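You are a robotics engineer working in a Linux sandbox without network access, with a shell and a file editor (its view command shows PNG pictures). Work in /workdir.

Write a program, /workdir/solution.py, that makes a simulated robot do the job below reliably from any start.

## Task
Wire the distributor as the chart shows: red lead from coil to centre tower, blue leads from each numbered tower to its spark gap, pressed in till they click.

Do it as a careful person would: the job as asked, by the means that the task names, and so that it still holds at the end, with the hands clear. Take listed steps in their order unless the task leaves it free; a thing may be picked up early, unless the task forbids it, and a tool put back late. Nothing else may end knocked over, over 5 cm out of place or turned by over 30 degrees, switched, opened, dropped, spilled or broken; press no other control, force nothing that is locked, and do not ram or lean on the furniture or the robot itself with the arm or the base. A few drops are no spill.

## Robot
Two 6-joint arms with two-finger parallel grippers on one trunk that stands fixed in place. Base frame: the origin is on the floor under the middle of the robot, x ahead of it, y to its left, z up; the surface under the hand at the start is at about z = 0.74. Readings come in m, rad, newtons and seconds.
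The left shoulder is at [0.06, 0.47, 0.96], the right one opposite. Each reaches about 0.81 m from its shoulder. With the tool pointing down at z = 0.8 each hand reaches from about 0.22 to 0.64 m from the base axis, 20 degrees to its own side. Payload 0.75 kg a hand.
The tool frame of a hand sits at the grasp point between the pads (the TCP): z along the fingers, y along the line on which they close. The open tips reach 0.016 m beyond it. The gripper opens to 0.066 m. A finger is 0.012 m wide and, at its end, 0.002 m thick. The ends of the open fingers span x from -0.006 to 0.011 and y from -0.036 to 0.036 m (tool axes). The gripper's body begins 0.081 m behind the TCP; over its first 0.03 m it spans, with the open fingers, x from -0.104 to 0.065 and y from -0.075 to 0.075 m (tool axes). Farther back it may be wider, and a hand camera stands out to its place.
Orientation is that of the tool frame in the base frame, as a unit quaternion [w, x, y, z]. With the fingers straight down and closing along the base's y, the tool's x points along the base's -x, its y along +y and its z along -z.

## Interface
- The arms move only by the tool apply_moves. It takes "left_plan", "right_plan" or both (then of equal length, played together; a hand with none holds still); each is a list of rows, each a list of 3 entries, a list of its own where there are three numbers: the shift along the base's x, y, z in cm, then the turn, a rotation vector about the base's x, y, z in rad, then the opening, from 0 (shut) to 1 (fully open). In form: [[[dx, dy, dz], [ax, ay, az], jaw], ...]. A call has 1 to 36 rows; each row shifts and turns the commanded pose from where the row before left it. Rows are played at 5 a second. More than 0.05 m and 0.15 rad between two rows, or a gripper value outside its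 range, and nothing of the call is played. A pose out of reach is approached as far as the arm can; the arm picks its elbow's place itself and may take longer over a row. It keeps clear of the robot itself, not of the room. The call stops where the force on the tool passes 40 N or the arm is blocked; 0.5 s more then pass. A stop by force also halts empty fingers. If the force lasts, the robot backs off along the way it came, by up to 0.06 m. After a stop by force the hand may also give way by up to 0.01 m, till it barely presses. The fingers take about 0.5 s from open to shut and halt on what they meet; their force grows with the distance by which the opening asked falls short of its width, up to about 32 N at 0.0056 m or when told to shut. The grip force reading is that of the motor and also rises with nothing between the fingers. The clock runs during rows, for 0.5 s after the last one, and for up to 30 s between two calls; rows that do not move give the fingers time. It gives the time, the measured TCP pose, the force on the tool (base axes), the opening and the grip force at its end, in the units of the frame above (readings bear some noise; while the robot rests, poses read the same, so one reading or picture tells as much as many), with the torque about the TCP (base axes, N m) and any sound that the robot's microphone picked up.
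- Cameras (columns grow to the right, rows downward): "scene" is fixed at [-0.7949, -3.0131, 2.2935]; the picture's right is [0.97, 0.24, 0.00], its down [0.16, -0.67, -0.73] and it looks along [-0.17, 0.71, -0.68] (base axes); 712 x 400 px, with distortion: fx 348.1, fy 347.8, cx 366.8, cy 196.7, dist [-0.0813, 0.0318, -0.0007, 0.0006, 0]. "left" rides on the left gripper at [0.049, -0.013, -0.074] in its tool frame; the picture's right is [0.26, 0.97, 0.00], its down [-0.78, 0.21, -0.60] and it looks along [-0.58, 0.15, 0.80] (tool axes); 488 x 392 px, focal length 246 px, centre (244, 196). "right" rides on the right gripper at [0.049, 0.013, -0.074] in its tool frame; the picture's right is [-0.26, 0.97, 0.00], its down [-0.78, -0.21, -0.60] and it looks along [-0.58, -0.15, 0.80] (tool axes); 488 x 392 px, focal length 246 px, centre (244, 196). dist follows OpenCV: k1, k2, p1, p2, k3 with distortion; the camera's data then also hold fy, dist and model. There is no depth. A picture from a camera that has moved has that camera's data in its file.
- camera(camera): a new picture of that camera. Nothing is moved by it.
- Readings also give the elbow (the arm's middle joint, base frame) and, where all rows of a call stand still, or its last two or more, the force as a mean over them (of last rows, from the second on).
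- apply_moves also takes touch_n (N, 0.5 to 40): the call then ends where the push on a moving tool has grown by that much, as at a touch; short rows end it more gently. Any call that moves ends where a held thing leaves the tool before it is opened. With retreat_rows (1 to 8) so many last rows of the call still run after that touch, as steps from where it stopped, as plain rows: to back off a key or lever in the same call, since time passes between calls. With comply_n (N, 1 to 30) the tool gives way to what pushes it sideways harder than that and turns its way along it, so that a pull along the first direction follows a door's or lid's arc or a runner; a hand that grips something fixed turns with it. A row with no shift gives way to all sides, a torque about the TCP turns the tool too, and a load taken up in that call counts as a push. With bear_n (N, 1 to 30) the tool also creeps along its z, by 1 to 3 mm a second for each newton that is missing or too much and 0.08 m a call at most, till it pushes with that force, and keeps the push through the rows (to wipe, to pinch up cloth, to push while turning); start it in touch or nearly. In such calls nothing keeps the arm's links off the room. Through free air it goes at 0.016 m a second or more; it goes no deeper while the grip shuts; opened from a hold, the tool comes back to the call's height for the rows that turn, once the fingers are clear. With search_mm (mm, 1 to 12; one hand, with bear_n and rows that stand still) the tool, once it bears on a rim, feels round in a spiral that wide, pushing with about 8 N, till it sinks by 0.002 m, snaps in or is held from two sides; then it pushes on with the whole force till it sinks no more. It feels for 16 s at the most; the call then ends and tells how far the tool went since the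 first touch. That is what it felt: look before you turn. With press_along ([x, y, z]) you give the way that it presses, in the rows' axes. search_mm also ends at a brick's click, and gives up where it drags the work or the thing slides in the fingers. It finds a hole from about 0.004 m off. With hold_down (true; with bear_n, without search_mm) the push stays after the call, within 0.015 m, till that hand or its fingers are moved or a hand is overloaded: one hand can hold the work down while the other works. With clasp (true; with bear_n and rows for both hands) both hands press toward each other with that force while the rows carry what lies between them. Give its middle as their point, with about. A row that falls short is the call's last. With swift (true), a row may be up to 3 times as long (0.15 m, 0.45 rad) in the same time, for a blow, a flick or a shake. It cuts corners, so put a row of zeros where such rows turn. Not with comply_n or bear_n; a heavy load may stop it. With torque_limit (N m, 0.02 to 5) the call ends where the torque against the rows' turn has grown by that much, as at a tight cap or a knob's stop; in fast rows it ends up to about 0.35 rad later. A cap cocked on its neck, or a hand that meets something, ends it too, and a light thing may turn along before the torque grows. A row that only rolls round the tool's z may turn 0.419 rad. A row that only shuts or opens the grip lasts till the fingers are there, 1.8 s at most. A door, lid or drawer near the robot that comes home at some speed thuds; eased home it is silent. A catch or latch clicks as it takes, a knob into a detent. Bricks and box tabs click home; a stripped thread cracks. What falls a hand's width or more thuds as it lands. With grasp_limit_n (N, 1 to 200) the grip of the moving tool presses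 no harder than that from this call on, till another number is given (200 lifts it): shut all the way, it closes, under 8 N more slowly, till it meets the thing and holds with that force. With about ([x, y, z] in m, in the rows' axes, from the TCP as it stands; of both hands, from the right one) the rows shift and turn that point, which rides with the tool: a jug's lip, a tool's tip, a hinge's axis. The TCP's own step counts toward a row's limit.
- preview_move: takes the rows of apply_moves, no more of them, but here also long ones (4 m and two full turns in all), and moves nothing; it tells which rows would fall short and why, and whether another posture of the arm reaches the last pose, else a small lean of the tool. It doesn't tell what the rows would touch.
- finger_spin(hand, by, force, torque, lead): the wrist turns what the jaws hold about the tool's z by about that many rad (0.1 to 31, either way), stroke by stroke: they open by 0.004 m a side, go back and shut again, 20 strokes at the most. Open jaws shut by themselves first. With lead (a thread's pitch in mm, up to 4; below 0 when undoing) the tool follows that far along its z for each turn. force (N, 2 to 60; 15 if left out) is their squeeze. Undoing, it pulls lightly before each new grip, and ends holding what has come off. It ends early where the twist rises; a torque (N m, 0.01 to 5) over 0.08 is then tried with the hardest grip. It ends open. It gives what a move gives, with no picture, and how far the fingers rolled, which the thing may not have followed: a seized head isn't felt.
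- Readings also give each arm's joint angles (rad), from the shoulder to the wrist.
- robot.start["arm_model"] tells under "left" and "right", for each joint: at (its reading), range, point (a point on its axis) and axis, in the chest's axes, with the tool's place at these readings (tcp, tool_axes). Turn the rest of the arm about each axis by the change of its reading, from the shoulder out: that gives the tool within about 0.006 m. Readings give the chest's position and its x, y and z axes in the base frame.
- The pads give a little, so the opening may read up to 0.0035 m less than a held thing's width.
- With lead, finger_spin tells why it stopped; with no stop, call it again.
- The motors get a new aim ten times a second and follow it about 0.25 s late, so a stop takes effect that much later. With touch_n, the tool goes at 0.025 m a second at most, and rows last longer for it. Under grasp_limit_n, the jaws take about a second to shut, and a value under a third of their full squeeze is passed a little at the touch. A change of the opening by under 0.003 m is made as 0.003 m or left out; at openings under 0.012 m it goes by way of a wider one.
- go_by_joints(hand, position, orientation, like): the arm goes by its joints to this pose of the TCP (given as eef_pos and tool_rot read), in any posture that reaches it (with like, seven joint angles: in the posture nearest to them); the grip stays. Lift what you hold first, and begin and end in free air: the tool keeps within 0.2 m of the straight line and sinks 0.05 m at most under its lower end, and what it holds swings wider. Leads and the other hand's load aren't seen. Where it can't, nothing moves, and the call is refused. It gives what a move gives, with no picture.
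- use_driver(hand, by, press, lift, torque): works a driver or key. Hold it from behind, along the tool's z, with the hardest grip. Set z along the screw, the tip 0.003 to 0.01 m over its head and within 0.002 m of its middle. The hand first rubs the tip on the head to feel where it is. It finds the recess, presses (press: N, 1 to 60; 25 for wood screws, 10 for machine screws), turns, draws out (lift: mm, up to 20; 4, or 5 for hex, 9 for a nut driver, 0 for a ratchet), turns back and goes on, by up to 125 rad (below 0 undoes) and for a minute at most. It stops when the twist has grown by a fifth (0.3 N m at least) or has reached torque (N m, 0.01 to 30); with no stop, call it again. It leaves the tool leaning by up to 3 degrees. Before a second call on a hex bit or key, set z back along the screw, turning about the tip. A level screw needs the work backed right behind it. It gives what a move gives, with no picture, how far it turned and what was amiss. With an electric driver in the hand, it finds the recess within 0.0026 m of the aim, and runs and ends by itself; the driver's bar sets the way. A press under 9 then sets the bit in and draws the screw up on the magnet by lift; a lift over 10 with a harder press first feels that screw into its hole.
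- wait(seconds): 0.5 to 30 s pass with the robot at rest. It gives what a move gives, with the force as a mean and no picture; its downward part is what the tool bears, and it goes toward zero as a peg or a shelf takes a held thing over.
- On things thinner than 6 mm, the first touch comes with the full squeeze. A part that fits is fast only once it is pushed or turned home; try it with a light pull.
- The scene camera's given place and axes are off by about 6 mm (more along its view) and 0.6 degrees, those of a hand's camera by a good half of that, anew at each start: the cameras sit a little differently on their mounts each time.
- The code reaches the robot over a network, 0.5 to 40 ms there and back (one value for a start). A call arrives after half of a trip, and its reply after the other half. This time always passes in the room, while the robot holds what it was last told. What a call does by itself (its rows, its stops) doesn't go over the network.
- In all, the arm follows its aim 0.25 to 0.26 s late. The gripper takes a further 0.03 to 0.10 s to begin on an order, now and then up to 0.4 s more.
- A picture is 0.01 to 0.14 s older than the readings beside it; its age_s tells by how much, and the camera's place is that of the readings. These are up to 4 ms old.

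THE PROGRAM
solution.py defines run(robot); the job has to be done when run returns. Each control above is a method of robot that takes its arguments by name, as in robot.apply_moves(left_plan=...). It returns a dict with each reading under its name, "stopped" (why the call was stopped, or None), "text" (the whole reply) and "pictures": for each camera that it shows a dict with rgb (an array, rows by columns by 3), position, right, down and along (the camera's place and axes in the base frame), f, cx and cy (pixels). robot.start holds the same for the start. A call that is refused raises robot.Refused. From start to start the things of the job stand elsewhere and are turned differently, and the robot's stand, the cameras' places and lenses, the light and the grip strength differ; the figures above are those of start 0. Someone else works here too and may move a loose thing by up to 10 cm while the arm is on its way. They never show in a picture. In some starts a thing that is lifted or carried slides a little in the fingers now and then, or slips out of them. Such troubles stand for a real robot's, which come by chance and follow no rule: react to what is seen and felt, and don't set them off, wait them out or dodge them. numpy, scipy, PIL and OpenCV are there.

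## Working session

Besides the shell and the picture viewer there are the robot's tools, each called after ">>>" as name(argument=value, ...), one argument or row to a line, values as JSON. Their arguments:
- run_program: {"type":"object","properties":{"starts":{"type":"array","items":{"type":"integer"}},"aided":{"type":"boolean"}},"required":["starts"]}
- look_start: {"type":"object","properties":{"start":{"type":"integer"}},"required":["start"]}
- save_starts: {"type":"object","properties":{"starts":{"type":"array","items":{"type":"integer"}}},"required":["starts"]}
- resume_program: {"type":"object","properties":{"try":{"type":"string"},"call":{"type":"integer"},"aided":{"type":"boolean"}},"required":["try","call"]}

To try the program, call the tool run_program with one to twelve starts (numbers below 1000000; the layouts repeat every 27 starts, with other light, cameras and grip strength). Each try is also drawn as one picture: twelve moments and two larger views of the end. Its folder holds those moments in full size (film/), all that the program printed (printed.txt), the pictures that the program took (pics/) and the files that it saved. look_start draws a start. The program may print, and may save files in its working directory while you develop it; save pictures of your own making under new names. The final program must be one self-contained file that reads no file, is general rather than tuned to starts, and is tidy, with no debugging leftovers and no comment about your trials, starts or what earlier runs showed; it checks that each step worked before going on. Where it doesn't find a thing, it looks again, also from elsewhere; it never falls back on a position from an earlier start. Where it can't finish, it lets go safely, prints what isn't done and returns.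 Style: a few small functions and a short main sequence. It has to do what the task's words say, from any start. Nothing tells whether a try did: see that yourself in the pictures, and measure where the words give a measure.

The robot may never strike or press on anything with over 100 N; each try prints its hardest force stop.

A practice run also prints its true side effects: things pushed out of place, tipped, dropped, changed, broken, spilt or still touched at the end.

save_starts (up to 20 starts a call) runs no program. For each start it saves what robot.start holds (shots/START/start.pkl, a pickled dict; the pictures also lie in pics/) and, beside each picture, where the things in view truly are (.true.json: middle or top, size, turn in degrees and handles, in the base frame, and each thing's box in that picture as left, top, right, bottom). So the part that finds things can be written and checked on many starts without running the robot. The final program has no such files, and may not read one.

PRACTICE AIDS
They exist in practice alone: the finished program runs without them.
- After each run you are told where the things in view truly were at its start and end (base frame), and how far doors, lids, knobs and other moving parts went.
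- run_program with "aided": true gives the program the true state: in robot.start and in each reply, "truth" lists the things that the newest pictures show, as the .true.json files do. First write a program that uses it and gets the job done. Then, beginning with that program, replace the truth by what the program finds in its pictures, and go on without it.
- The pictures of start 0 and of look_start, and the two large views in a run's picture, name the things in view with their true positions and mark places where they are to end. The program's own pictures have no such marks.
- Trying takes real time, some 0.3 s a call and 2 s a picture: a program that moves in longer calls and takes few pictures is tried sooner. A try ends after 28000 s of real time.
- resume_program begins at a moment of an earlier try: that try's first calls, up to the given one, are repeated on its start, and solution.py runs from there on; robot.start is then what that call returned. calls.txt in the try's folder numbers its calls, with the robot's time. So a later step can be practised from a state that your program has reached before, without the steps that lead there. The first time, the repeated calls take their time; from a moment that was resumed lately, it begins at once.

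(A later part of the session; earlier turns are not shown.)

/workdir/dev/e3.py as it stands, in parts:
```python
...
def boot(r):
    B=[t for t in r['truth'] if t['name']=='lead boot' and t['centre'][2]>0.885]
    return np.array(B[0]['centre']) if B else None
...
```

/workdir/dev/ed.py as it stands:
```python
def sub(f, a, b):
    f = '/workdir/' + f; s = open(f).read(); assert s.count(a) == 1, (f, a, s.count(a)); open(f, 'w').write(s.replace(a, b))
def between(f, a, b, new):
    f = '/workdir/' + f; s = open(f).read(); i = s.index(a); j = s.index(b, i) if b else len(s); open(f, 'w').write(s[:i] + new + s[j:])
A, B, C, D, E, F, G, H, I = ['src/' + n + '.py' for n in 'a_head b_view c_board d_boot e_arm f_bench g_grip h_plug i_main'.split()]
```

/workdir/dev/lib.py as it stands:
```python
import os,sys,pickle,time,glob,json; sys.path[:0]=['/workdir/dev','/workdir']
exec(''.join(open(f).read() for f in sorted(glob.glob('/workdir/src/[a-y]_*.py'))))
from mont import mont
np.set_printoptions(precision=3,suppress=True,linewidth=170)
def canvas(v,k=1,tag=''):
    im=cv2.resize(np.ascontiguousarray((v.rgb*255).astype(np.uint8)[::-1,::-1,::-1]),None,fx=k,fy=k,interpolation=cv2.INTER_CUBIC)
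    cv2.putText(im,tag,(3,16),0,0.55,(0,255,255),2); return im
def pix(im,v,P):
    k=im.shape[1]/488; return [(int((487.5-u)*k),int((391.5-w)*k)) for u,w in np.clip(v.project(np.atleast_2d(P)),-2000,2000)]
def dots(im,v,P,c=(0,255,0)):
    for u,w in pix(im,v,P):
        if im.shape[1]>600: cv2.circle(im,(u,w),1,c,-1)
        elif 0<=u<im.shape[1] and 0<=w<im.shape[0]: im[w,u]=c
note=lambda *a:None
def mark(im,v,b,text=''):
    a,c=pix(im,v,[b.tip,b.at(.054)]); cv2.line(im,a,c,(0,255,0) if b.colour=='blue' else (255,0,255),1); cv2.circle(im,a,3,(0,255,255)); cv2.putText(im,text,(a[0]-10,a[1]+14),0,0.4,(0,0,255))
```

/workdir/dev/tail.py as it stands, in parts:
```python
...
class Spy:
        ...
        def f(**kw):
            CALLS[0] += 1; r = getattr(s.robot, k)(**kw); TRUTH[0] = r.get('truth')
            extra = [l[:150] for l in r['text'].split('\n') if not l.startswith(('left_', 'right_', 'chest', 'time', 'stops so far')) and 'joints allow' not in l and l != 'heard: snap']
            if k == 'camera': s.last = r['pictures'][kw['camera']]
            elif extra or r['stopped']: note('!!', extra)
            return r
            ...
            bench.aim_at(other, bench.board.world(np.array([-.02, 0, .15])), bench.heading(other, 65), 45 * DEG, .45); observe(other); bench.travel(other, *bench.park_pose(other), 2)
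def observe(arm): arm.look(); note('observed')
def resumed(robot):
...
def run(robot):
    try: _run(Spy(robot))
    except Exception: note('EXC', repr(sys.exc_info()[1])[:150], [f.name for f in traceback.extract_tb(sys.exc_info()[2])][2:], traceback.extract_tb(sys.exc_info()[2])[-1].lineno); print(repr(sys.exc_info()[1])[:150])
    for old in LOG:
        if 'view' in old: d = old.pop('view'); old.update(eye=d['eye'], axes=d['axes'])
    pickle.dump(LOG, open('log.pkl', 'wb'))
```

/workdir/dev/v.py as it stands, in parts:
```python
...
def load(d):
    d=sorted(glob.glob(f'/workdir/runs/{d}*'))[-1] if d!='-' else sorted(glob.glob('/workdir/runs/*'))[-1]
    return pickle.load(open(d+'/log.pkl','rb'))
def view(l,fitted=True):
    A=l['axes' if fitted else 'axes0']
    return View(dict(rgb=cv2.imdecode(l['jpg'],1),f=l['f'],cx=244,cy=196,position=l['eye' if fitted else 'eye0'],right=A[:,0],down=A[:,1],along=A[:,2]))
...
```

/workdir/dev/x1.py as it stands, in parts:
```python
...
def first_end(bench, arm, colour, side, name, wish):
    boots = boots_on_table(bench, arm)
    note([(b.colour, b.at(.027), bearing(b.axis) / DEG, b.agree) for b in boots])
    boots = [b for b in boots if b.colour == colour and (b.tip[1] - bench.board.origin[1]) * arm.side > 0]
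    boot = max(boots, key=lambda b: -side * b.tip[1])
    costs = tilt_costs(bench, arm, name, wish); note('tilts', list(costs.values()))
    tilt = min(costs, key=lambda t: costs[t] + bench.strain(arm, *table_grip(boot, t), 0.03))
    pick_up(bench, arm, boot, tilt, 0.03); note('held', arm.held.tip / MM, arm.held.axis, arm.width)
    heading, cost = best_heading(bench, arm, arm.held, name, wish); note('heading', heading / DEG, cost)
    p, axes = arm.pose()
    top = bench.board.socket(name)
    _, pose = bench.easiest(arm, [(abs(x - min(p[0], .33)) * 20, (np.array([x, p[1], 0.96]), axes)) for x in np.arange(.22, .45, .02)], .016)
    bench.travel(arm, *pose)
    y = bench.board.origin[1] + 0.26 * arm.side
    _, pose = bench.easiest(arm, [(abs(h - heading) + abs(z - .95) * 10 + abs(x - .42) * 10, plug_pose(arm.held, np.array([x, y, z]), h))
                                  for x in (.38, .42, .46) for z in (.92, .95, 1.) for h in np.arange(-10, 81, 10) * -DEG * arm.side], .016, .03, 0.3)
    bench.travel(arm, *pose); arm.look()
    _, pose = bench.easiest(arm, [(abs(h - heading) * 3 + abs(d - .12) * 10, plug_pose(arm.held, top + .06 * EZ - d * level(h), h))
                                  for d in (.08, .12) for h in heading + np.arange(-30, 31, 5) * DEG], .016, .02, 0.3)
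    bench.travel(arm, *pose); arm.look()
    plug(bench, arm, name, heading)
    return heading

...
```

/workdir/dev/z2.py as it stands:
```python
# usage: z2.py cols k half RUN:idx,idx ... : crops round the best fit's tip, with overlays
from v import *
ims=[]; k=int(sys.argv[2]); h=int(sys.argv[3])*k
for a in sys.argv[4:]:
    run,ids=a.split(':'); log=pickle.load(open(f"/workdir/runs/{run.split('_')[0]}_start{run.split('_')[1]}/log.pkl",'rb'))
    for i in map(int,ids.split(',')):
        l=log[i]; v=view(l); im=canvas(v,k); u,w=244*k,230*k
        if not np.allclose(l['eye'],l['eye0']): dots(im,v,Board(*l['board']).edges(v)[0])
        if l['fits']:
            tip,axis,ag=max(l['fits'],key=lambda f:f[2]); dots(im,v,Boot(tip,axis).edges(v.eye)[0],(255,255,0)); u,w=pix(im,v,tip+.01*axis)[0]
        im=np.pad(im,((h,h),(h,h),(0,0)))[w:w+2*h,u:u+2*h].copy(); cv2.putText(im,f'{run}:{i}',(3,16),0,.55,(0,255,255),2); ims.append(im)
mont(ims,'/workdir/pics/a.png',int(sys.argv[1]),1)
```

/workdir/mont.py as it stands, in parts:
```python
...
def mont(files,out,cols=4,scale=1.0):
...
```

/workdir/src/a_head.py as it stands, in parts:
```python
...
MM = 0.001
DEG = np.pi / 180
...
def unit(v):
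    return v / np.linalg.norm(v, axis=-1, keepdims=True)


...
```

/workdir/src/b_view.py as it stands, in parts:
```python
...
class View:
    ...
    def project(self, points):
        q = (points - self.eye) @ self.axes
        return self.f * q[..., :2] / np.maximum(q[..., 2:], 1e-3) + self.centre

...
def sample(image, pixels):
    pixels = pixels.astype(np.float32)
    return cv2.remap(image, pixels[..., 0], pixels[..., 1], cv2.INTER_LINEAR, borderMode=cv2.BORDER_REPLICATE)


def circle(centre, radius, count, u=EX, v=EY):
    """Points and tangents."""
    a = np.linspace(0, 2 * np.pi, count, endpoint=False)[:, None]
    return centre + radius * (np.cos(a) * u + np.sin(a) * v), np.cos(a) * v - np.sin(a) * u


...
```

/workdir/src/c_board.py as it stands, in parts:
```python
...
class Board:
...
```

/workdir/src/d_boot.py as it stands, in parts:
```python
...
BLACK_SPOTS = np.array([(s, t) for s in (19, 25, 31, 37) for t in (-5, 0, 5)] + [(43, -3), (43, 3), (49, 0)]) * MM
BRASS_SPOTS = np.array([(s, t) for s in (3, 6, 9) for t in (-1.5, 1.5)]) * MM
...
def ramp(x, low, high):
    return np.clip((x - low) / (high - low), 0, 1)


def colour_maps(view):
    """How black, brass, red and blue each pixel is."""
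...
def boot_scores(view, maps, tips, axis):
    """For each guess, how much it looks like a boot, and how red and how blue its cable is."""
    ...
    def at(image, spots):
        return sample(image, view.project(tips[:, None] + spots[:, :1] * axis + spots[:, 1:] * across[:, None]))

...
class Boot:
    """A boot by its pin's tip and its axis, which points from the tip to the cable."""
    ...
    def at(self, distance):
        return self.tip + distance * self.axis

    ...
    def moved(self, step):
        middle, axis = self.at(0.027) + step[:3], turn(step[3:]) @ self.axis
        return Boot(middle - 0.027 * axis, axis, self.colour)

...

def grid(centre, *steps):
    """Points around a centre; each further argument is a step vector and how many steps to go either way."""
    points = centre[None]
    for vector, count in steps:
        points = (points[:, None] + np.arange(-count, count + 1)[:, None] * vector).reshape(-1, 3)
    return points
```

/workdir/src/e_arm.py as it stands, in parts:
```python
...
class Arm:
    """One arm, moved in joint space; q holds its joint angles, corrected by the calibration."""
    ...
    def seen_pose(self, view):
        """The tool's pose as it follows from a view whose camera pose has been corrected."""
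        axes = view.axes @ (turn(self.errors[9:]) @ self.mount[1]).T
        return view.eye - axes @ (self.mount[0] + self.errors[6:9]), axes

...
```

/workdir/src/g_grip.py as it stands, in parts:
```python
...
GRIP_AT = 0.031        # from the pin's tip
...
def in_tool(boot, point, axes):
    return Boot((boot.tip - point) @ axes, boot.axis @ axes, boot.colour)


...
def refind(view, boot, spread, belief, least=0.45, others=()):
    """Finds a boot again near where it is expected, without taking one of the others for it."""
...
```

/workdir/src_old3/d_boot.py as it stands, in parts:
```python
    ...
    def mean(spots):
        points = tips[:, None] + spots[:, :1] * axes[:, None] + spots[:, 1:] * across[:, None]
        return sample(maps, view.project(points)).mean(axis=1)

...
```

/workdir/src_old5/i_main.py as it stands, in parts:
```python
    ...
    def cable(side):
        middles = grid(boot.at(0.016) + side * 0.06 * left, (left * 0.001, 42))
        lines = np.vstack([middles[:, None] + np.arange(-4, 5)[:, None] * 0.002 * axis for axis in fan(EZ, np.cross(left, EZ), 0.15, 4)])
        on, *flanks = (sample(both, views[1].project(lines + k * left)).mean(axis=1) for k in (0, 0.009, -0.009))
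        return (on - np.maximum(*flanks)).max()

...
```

View /workdir/pics/a.png

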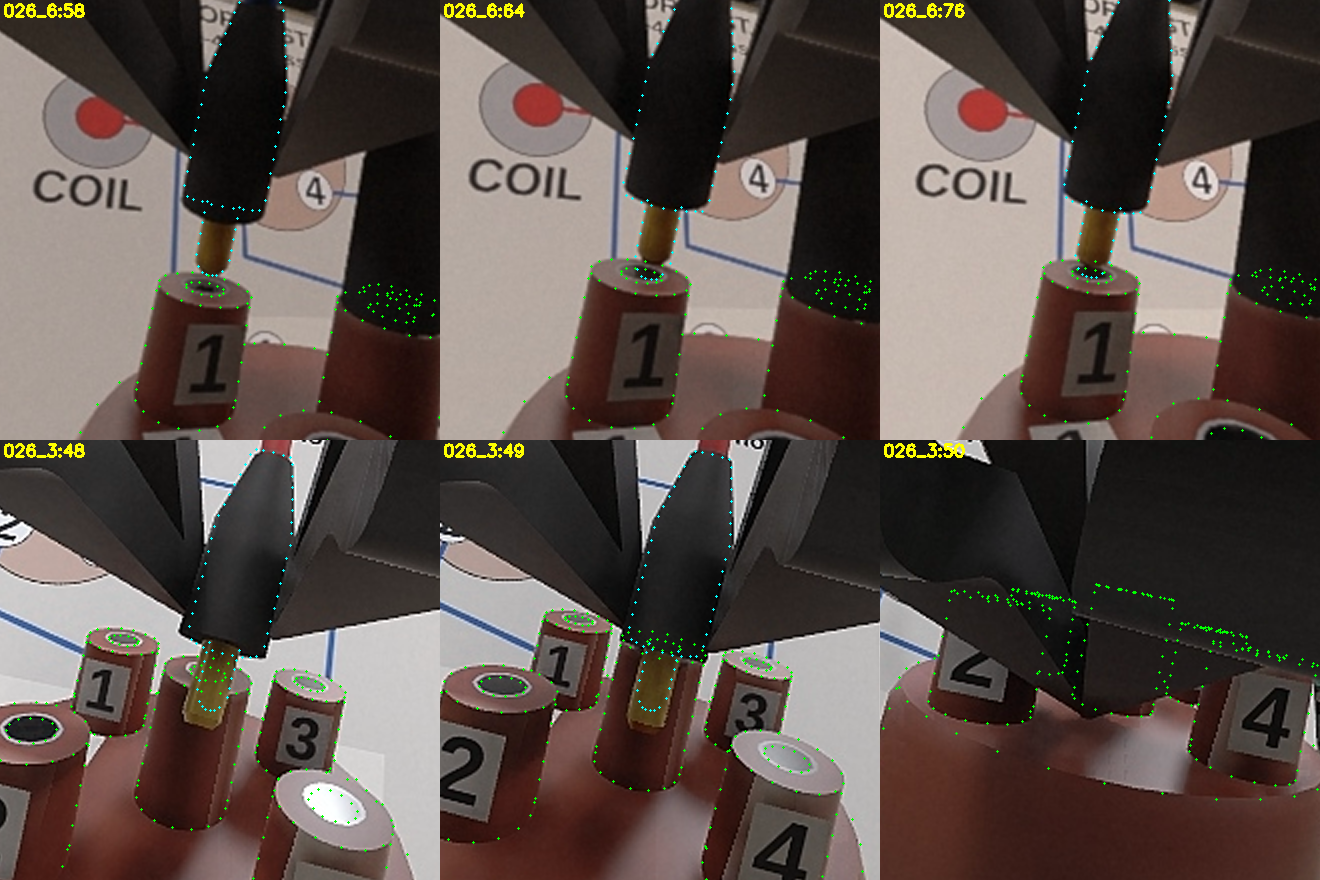

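```bash
cd /workdir/dev && sed -i 's/tip+.01\*axis/tip+.025*axis/' z2.py && python z2.py 3 2 110 026_3:43,44,46 026_6:54,55,57
```

```text
(no output)
```

View /workdir/pics/a.png

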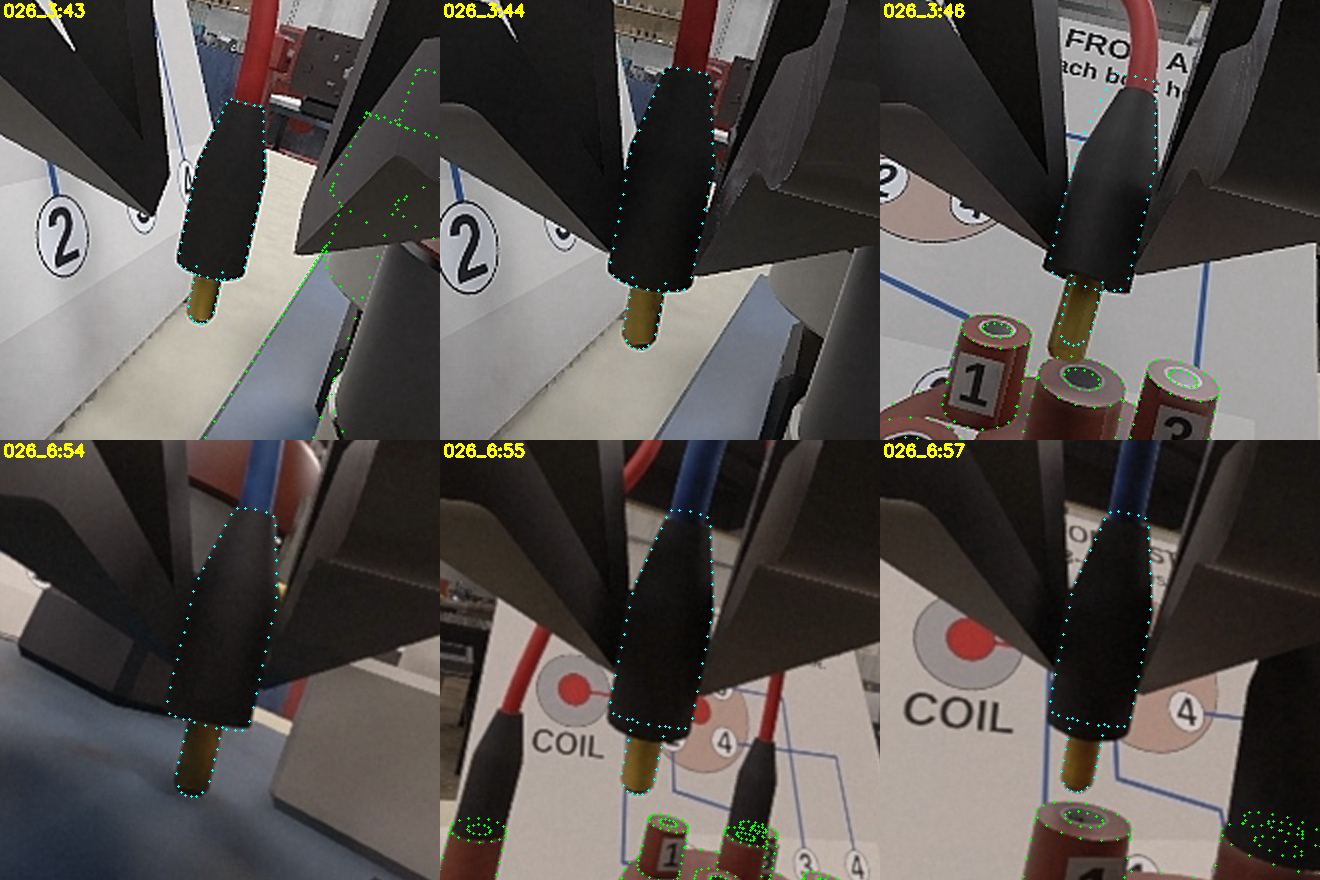

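```bash
cd /workdir/dev && cat > t_swing.py <<'E'
from v import *
class R: start=pickle.load(open('/workdir/shots/4/start.pkl','rb'))
def mk(l):
    arm=Arm(R,l['arm']); arm.reading,arm.errors,arm.mount,arm.width=l['reading'],l['errors'],l['mount'],l['width']; return arm
def slant(h): return np.arctan2(-h.axis[2],-h.axis[0])/DEG
def test(run,i):
    l=load(run)[i]; v=view(l); arm=mk(l); v.board=Board(*l['board']) if 'close' in l['tag'] else None
    point,axes=arm.seen_pose(v); tip,axis,ag=max(l['fits'],key=lambda f:f[2]); before=Boot(tip,axis); out=[]
    t=time.time()
    for sw in np.arange(-45,46,15)*DEG:
        g=before.moved(np.r_[0,0,0,sw*axes[:,1]])
        def belief(b): return np.r_[(b.at(GRIP_AT)-point)@axes[:,1]/.003,(b.at(GRIP_AT)-g.at(GRIP_AT))/.004,(b.axis-g.axis)/.15,b.axis@axes[:,1]/.03]
        try:
            b=refind(v,g,.008,belief,.2); h=in_tool(b,point,axes); out.append(f'{slant(h):4.0f}/{(b.tip-tip)@unit(tip-v.eye)/MM:5.1f}/{b.agree*100:2.0f}')
        except Trouble: out.append('-')
    print(run[:3],run[9:],i,f'{slant(in_tool(before,point,axes)):.0f}/{ag*100:.0f} |',*out,f'{time.time()-t:.1f}s')
if __name__=='__main__':
    for i in (44,45,46,47): test('026_start3',i)
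    for i in (54,55,56,57,58): test('026_start6',i)
    log=load('026_start0')
    for i,l in enumerate(log):
        if l['tag']=='close_look/plug': test('026_start0',i+1)
E
python t_swing.py
```

```text
026 3 44 38/82 |   65/  9.3/40   53/  4.4/47   42/  1.9/76   38/ -0.0/81   37/ -0.1/80   14/-16.4/37    6/-16.8/36 1.0s
026 3 45 37/54 |   75/  9.8/29   61/  9.3/38   46/  4.9/51   20/ -6.2/76   13/-11.5/84   10/-13.6/82    8/-16.0/81 0.9s
026 3 46 37/43 |   82/ 13.5/23   58/  6.6/39   20/ -6.6/68   15/ -9.6/78   13/-11.5/76   10/-14.1/74    8/-16.4/75 1.0s
026 3 47 37/44 |   82/ 13.5/24   57/  7.2/34   20/ -6.5/75   16/ -9.5/81   13/-11.6/79   10/-14.1/77    7/-16.4/78 1.0s
026 6 54 30/53 | -   48/  8.2/42   28/ -1.6/55   27/ -1.1/56   27/ -1.2/56   16/ -9.8/45   -6/-17.6/24 0.9s
026 6 55 30/56 |   62/ 12.9/44   42/  5.8/80   42/  5.8/80   41/  5.8/80   40/  5.8/80   10/ -8.9/45  -11/-18.8/35 1.1s
026 6 56 30/54 |   65/ 14.1/49   44/  4.8/73   43/  5.3/76   42/  5.8/76   42/  5.8/75   12/ -9.5/39   -9/-19.3/24 0.9s
026 6 57 30/55 |   64/ 13.2/46   43/  4.7/76   43/  5.2/77   42/  5.2/77   42/  5.2/77    7/-11.9/32  -12/-18.9/26 1.0s
026 6 58 31/58 |   66/ 14.1/49   44/  2.5/59   42/  5.1/80   42/  5.1/80   42/  5.2/79   12/-10.1/39  -14/-20.8/40 0.9s
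026 0 19 38/84 |   82/ 14.8/27   64/ 11.3/44   39/  0.3/83   38/  0.2/83   38/  0.1/83   13/-12.2/48   -5/-18.6/36 1.5s
026 0 32 30/42 |   70/ 13.2/30   49/  7.0/34   41/  5.1/38   27/ -1.1/43   10/ -7.6/64    7/-10.1/62    2/-14.7/56 1.2s
026 0 74 39/76 |   66/  9.7/38   62/  8.9/41   40/  0.3/74   40/  0.2/74   39/  0.2/74   21/ -8.6/43    3/-17.1/29 1.1s
026 0 86 38/78 |   75/ 12.0/30   65/ 11.7/35   38/  0.1/78   38/  0.0/78   37/ -0.1/78   26/ -9.5/55   -5/-18.7/34 1.2s
026 0 104 38/66 |   60/  4.4/37   55/  4.8/39   42/  1.8/58   38/ -0.0/63   37/ -0.1/66   19/ -8.9/44   -8/-19.9/36 1.0s
026 0 117 38/66 | -   57/  5.2/35   39/  0.1/62   39/  0.1/62   38/ -0.0/63   10/-13.3/37   -7/-20.4/33 0.9s
026 0 130 37/66 |   65/  8.0/35   60/  7.3/42   37/  0.0/65   37/ -0.0/65   36/ -0.0/65   18/-13.2/42   -6/-19.6/38 1.0s
026 0 147 38/55 | -   56/  3.9/37   40/  0.7/56   39/  0.5/55   35/ -1.9/58   13/-14.7/40  -10/-22.2/25 0.9s
026 0 161 39/71 |   72/  5.5/30   49/ -0.4/56   39/ -0.0/70   39/ -0.0/70   39/ -0.1/71   24/-11.3/50   -2/-20.0/39 0.9s
026 0 172 39/70 |   84/ 11.6/25   54/  4.4/47   42/  1.3/67   39/  0.1/69   39/ -0.2/69   23/-12.9/51   -1/-19.2/40 0.9s
```

```bash
cd /workdir && for d in runs/02[2-6]_start*; do awk -v d=${d#runs/} '/plan gap 1/{a=$6} /entry tower 1/{e=$0; sub(/.*cost/,"",e); on=1; h=""} on&&/hooked/{h=h" H"$4} on&&/OOPS/{h=h" OOPS"} on&&/=====/{print d, "A",a, e, h; on=0}' $d/notes.txt; done; grep -h hooked runs/02[3-6]*/notes.txt | cut -c1-100; grep -n observed runs/02[3-6]*/notes.txt | sed 's/runs.//; s/.notes.txt:[0-9]*:c[0-9]*//; s/ observed//' | tr '\n' ';'
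```

```text
024_start12 A   0.00 h -21 w -21 
024_start17 A -78  3.19 h -28 w -28 
025_start12 A -29  3.26 h -19 w -19  H0.08 H0.09 H0.07 H0.05 H0.03
025_start17 A -38  3.08 h -28 w -28 
026_start0 A -35  4.66 h -20 w -49  H0.11 H0.11 H0.08
026_start13 A -40  2.31 h -33 w -33 
026_start17 A -23  2.55 h -28 w -28 
026_start2 A -30  2.57 h -30 w -30 
026_start3 A -39  2.52 h -29 w -29 
026_start6 A -35  2.81 h -30 w -30  OOPS
026_start6 A -35  6.30 h -18 w -46  H0.11 OOPS
026_start7 A -65  3.82 h -20 w -48  H0.08 OOPS OOPS
c249 p69 hooked 0.08 [ 9.5 -5.7 -7. ]
c251 p69 hooked 0.09 [ 16.9 -12.  -15.9]
c252 p69 hooked 0.07 [ 13.3 -10.9 -19.3]
c253 p69 hooked 0.05 [  4.8  -7.8 -15.7]
c254 p69 hooked 0.03 [  1.   -6.3 -16.6]
c683 p190 hooked 0.08 [ 5.6 11.2 -5.6]
c684 p190 hooked 0.06 [ 8.2 14.5 -8.4]
c685 p190 hooked 0.04 [ 21.7  12.1 -11.9]
c693 p191 hooked 0 [ 5.6 14.3 -7.8]
c694 p191 hooked 0 [ 19.8  23.6 -14.3]
c698 p191 hooked 0 [ 15.1  27.6 -12.1]
c312 p94 hooked 0.11 [ 17.5 -14.1 -14.4] (1.05 -0.33 1.54)
c314 p94 hooked 0.11 [ 22.2 -21.8 -20.5] (1.60 -0.58 2.22)
c315 p94 hooked 0.08 [  4.8  -2.  -11.7] (0.76 -1.12 0.85)
c473 p109 hooked 0.11 [ 18.3 -15.1 -18.1] (1.23 -0.47 1.64)
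c962 p257 hooked 0.03 [ 7.1 11.5  0.1] (-0.60 0.16 -0.26)
c964 p257 hooked 0.03 [ 6.3 17.1  0.8] (-1.00 0.03 -0.35)
c966 p257 hooked 0.03 [ 6.1 11.6  1.3] (-0.53 0.19 -0.21)
c968 p257 hooked 0.03 [ 5.4 17.9  1.8] (-0.96 0.12 -0.32)
c970 p257 hooked 0.03 [ 5.4 11.3  0.3] (-0.48 0.12 -0.20)
c972 p257 hooked 0.03 [ 6.4 17.2  0.2] (-0.97 0.01 -0.35)
c974 p257 hooked 0.03 [ 6.3 10.7  0.5] (-0.45 0.17 -0.18)
c976 p257 hooked 0.03 [ 5.8 16.7  0.9] (-0.91 0.11 -0.30)
c277 p77 hooked 0.08 [ 8.  -6.8 -6.6] (0.30 -0.18 0.55)
023_start0 p16;024_start12 p28;024_start12 p36;024_start12 p44;024_start12 p50;024_start12 p59;024_start12 p169;024_start17 p99;024_start17 p109;024_start17 p120;024_start17 p132;025_start12 p164;025_start12 p191;025_start12 p192;025_start12 p193;025_start17 p82;025_start17 p120;025_start17 p126;026_start0 p138;026_start1 p45;026_start13 p91;026_start13 p97;026_start13 p103;026_start13 p109;026_start17 p86;026_start17 p92;026_start17 p98;026_start17 p104;026_start19 p135;026_start19 p143;026_start19 p153;026_start2 p79;026_start2 p110;026_start3 p38;026_start3 p51;026_start3 p120;026_start3 p126;026_start3 p205;026_start3 p223;026_start6 p94;026_start6 p110;026_start6 p144;026_start6 p236;026_start6 p246;026_start6 p257;026_start6 p258;026_start7 p78;026_start7 p79;
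```

```bash
cd /workdir && python - <<'E'
import glob,re,numpy as np
R={'pick':[],'take':[]}; pairs={'free':[],'take':[],'oops':[]}
for f in sorted(glob.glob('runs/026*/notes.txt')):
    kind=None; last=None
    for l in open(f):
        if ' chosen ' in l: kind='pick'
        if ' take ' in l: kind='take'; pairs['take'].append(last)
        if ' free ' in l: pairs['free'].append(last)
        m=re.search(r'pairs \(([-0-9.]+)',l)
        if m: last=float(m[1])
        m=re.search(r'held \[(.*?)\] \[(.*?)\]',l)
        if m:
            g,a=[np.array(x.split(),float) for x in m.groups()]; R[kind].append(((g-[0,0,8])@a,g[2],g[1]))
for k,v in R.items(): print(k,len(v),np.percentile(v,[0,5,25,50,75,95,100],axis=0).T.round(1))
for k,v in pairs.items(): print(k,sorted(x for x in v if x is not None)[:24],len(v))
E
grep -c higher runs/026*/notes.txt | sed 's/.*://' | tr '\n' ' '
```

```text
pick 49 [[-4.1 -3.3 -2.4 -1.7 -0.8  1.1  1.6]
 [ 7.5  8.3  9.8 11.1 11.5 12.2 12.5]
 [-3.8 -3.6 -2.8 -1.6  0.6  1.2  1.3]]
take 35 [[-1.5 -1.2 -0.2  0.4  1.2  2.6  6.5]
 [ 4.7  5.8  6.8  7.7  8.2  8.9 10. ]
 [-3.9 -3.4 -2.  -0.5  0.6  1.1  1.4]]
free [-0.29, 1.03, 1.07, 1.09, 1.13, 1.48, 1.54, 1.57, 1.67, 1.8, 1.81, 1.81, 1.81, 1.82, 1.84, 1.84, 2.06, 2.07, 2.08, 2.14, 2.18, 2.23, 2.36, 2.42] 45
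take [0.93, 0.94, 1.01, 1.05, 1.2, 1.21, 1.21, 1.21, 1.24, 1.34, 1.45, 1.6, 1.87, 1.91, 2.0, 2.18, 2.21, 2.23, 2.27, 2.36, 2.47, 2.55, 2.56, 2.59] 58
oops [] 0
0 0 0 0 0 0 0 1 0 0 0 0 
```

```bash
cd /workdir/dev && cat > t_cand.py <<'E'
from v import *
C=[]
for d in sorted(glob.glob('/workdir/runs/026*')):
    for i,l in enumerate(pickle.load(open(d+'/log.pkl','rb'))):
        if 'views' in l['tag'] and l['fits']:
            v=view(l); maps=colour_maps(v)
            for tip,axis,ag in l['fits']:
                if ag<.35: continue
                b=Boot(tip,axis); s=boot_scores(v,maps,tip[None],axis)[0][0]
                br=sample(maps,v.project(np.array([b.at(x) for x in (.003,.006,.009)]))[None])[0][:,1].mean()
                im=canvas(v); u,w=np.clip(pix(im,v,b.at(.027))[0],0,[487,391]); a,c=pix(im,v,[b.tip,b.at(.054)]); cv2.circle(im,a,2,(0,255,255)); cv2.circle(im,c,2,(0,255,0)); h=int(np.clip(np.hypot(a[0]-c[0],a[1]-c[1])*.8,25,90))
                im=cv2.resize(np.pad(im,((h,h),(h,h),(0,0)))[w:w+2*h,u:u+2*h],(96,96)); C.append((s+ag+.5*br,s,ag,br,im))
pickle.dump(C,open('cand.pkl','wb'))
print(len(C),np.histogram([c[0] for c in C],np.arange(.3,2.6,.1))[0])
S=sorted([c for c in C if .95<c[0]<1.75],key=lambda c:c[0]); S=[S[int(k)] for k in np.linspace(0,len(S)-1,72)]
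for c in S: cv2.putText(c[4],f'{c[0]:.2f} {c[3]:.1f}',(1,11),0,.4,(0,255,255),1)
mont([c[4] for c in S],'/workdir/pics/a.png',12,1)
E
python t_cand.py
```

```text
1022 [  2  65 127 163 110  80  65  48  44  46  46  18  21  17  21  16  31  17  39  27  14   5]
```

View /workdir/pics/a.png

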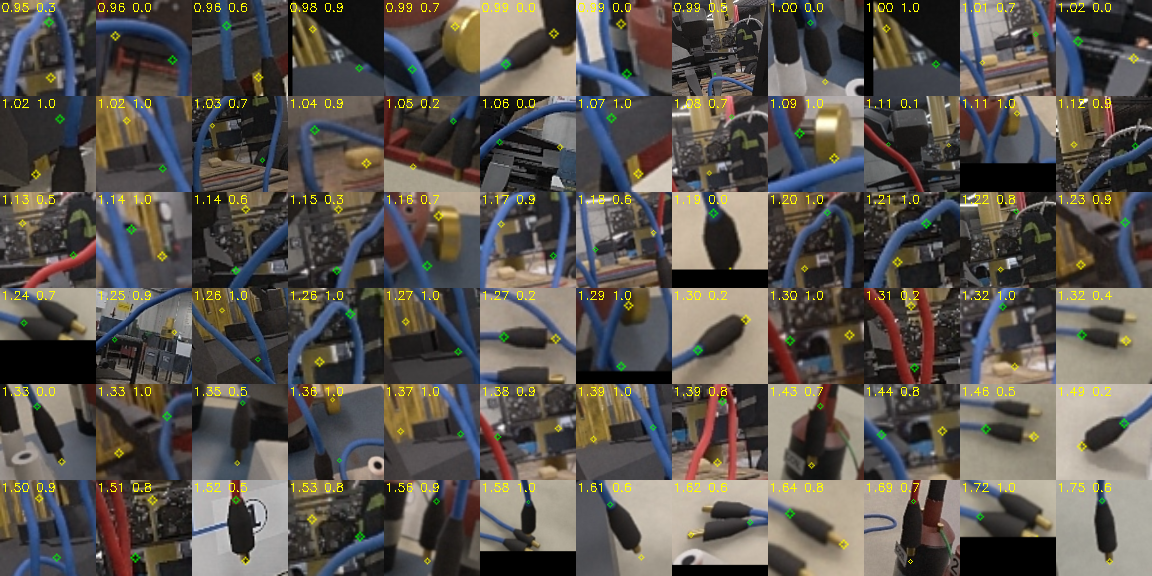

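```bash
cd /workdir/dev && python - <<'E'
from ed import *
sub(D,'''def grid(centre, *steps):''','''def likeness(view, boot):
    """How sure a fitted boot is: about 2 for a plain one, below 1 for a dark patch beside a passing cable."""
    maps, across = colour_maps(view), unit(np.cross(boot.axis, boot.tip - view.eye))

    def at(image, spots):
        return sample(image, view.project(boot.tip + spots @ [boot.axis, across])[None])[0]

    ring = at(maps, circle(np.array([0.06, 0]), 0.011, 24, *np.eye(2))[0])[:, 2:].max(axis=1)
    passing = max(np.minimum(ring, np.roll(ring, k)).max() for k in range(9, 13))
    mottled = ramp(at(view.lab, BLACK_SPOTS * [1, 0.7]).std(axis=0).sum(), 5, 14)
    return (boot_scores(view, maps, boot.tip[None], boot.axis)[0][0] + boot.agree + 0.3 * at(maps, BRASS_SPOTS)[:, 1].max()
            - 0.5 * passing - 0.4 * mottled)


def grid(centre, *steps):''')
E
sed -i 's/C.append((s+ag+.5\*br,/b.agree=ag; C.append((likeness(v,b),/; s/.95<c\[0\]<1.75/.7<c[0]<1.45/; s/np.arange(.3,2.6,.1)/np.arange(-.3,2.4,.1)/' t_cand.py; python t_cand.py
```

```text
1022 [ 37  69  52  93 109  95  99  82  45  32  26  11  16   8  10  15  19  16  15  15  21  30  34  23  18   4]
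```

View /workdir/pics/a.png

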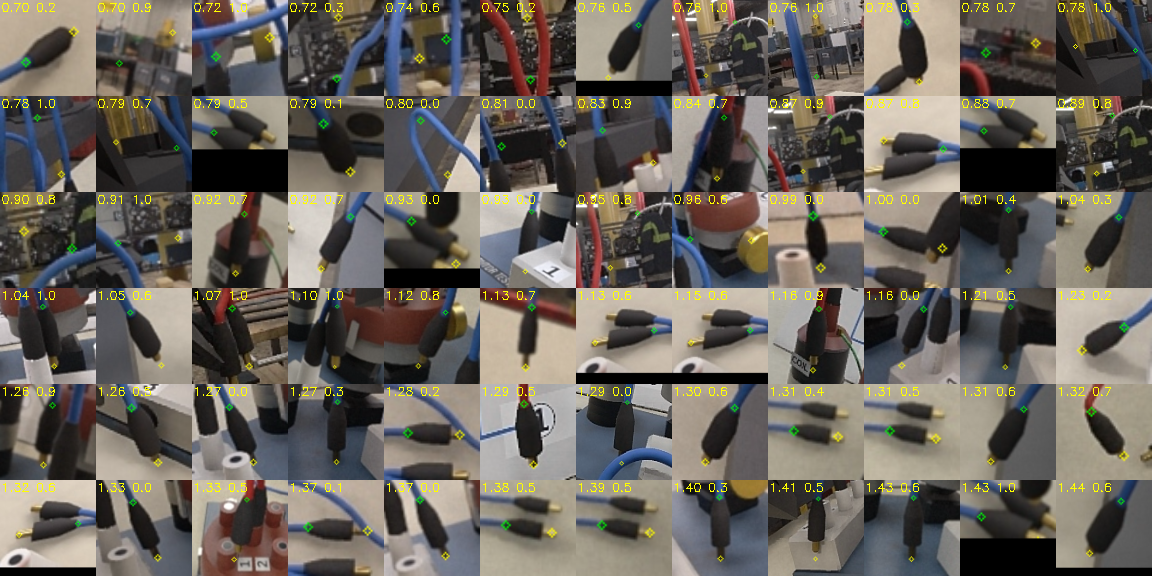

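```bash
cd /workdir/dev && cat > top.py <<'E'
# top.py RUN start... : top views from the first table looks of each arm
from v import *
ims=[]
for s in sys.argv[2:]:
    log=pickle.load(open(f'/workdir/runs/{sys.argv[1]}_start{s}/log.pkl','rb'))
    X,Y=np.meshgrid(np.arange(.62,.18,-.0016),np.arange(.56,-.56,-.0016),indexing='ij'); P=np.dstack([X,Y,X*0+.745]); out=np.zeros(P.shape); best=np.zeros(X.shape)
    for a in ('left','right'):
        for l in [l for l in log if l['arm']==a and 'on_table' in l['tag']][:3]:
            v=view(l); px=v.project(P); u,w=487-px[...,0],391-px[...,1]
            ok=(u>0)&(u<487)&(w>0)&(w<391); free=(w>225)|((abs(u-244)<65+(225-w)*.25))
            sc=ok*(1+free-np.abs(u-244)/400); m=sc>best; out[m]=sample(v.rgb,px)[m]; best[m]=sc[m]
    im=np.ascontiguousarray((out[...,::-1]*255).astype(np.uint8)); cv2.putText(im,s,(3,20),0,.7,(0,255,255),2); ims.append(im)
mont(ims,'/workdir/pics/a.png',2,1)
E
python top.py 026 1 2 3 6 13 14 7 19
```

```text
(no output)
```

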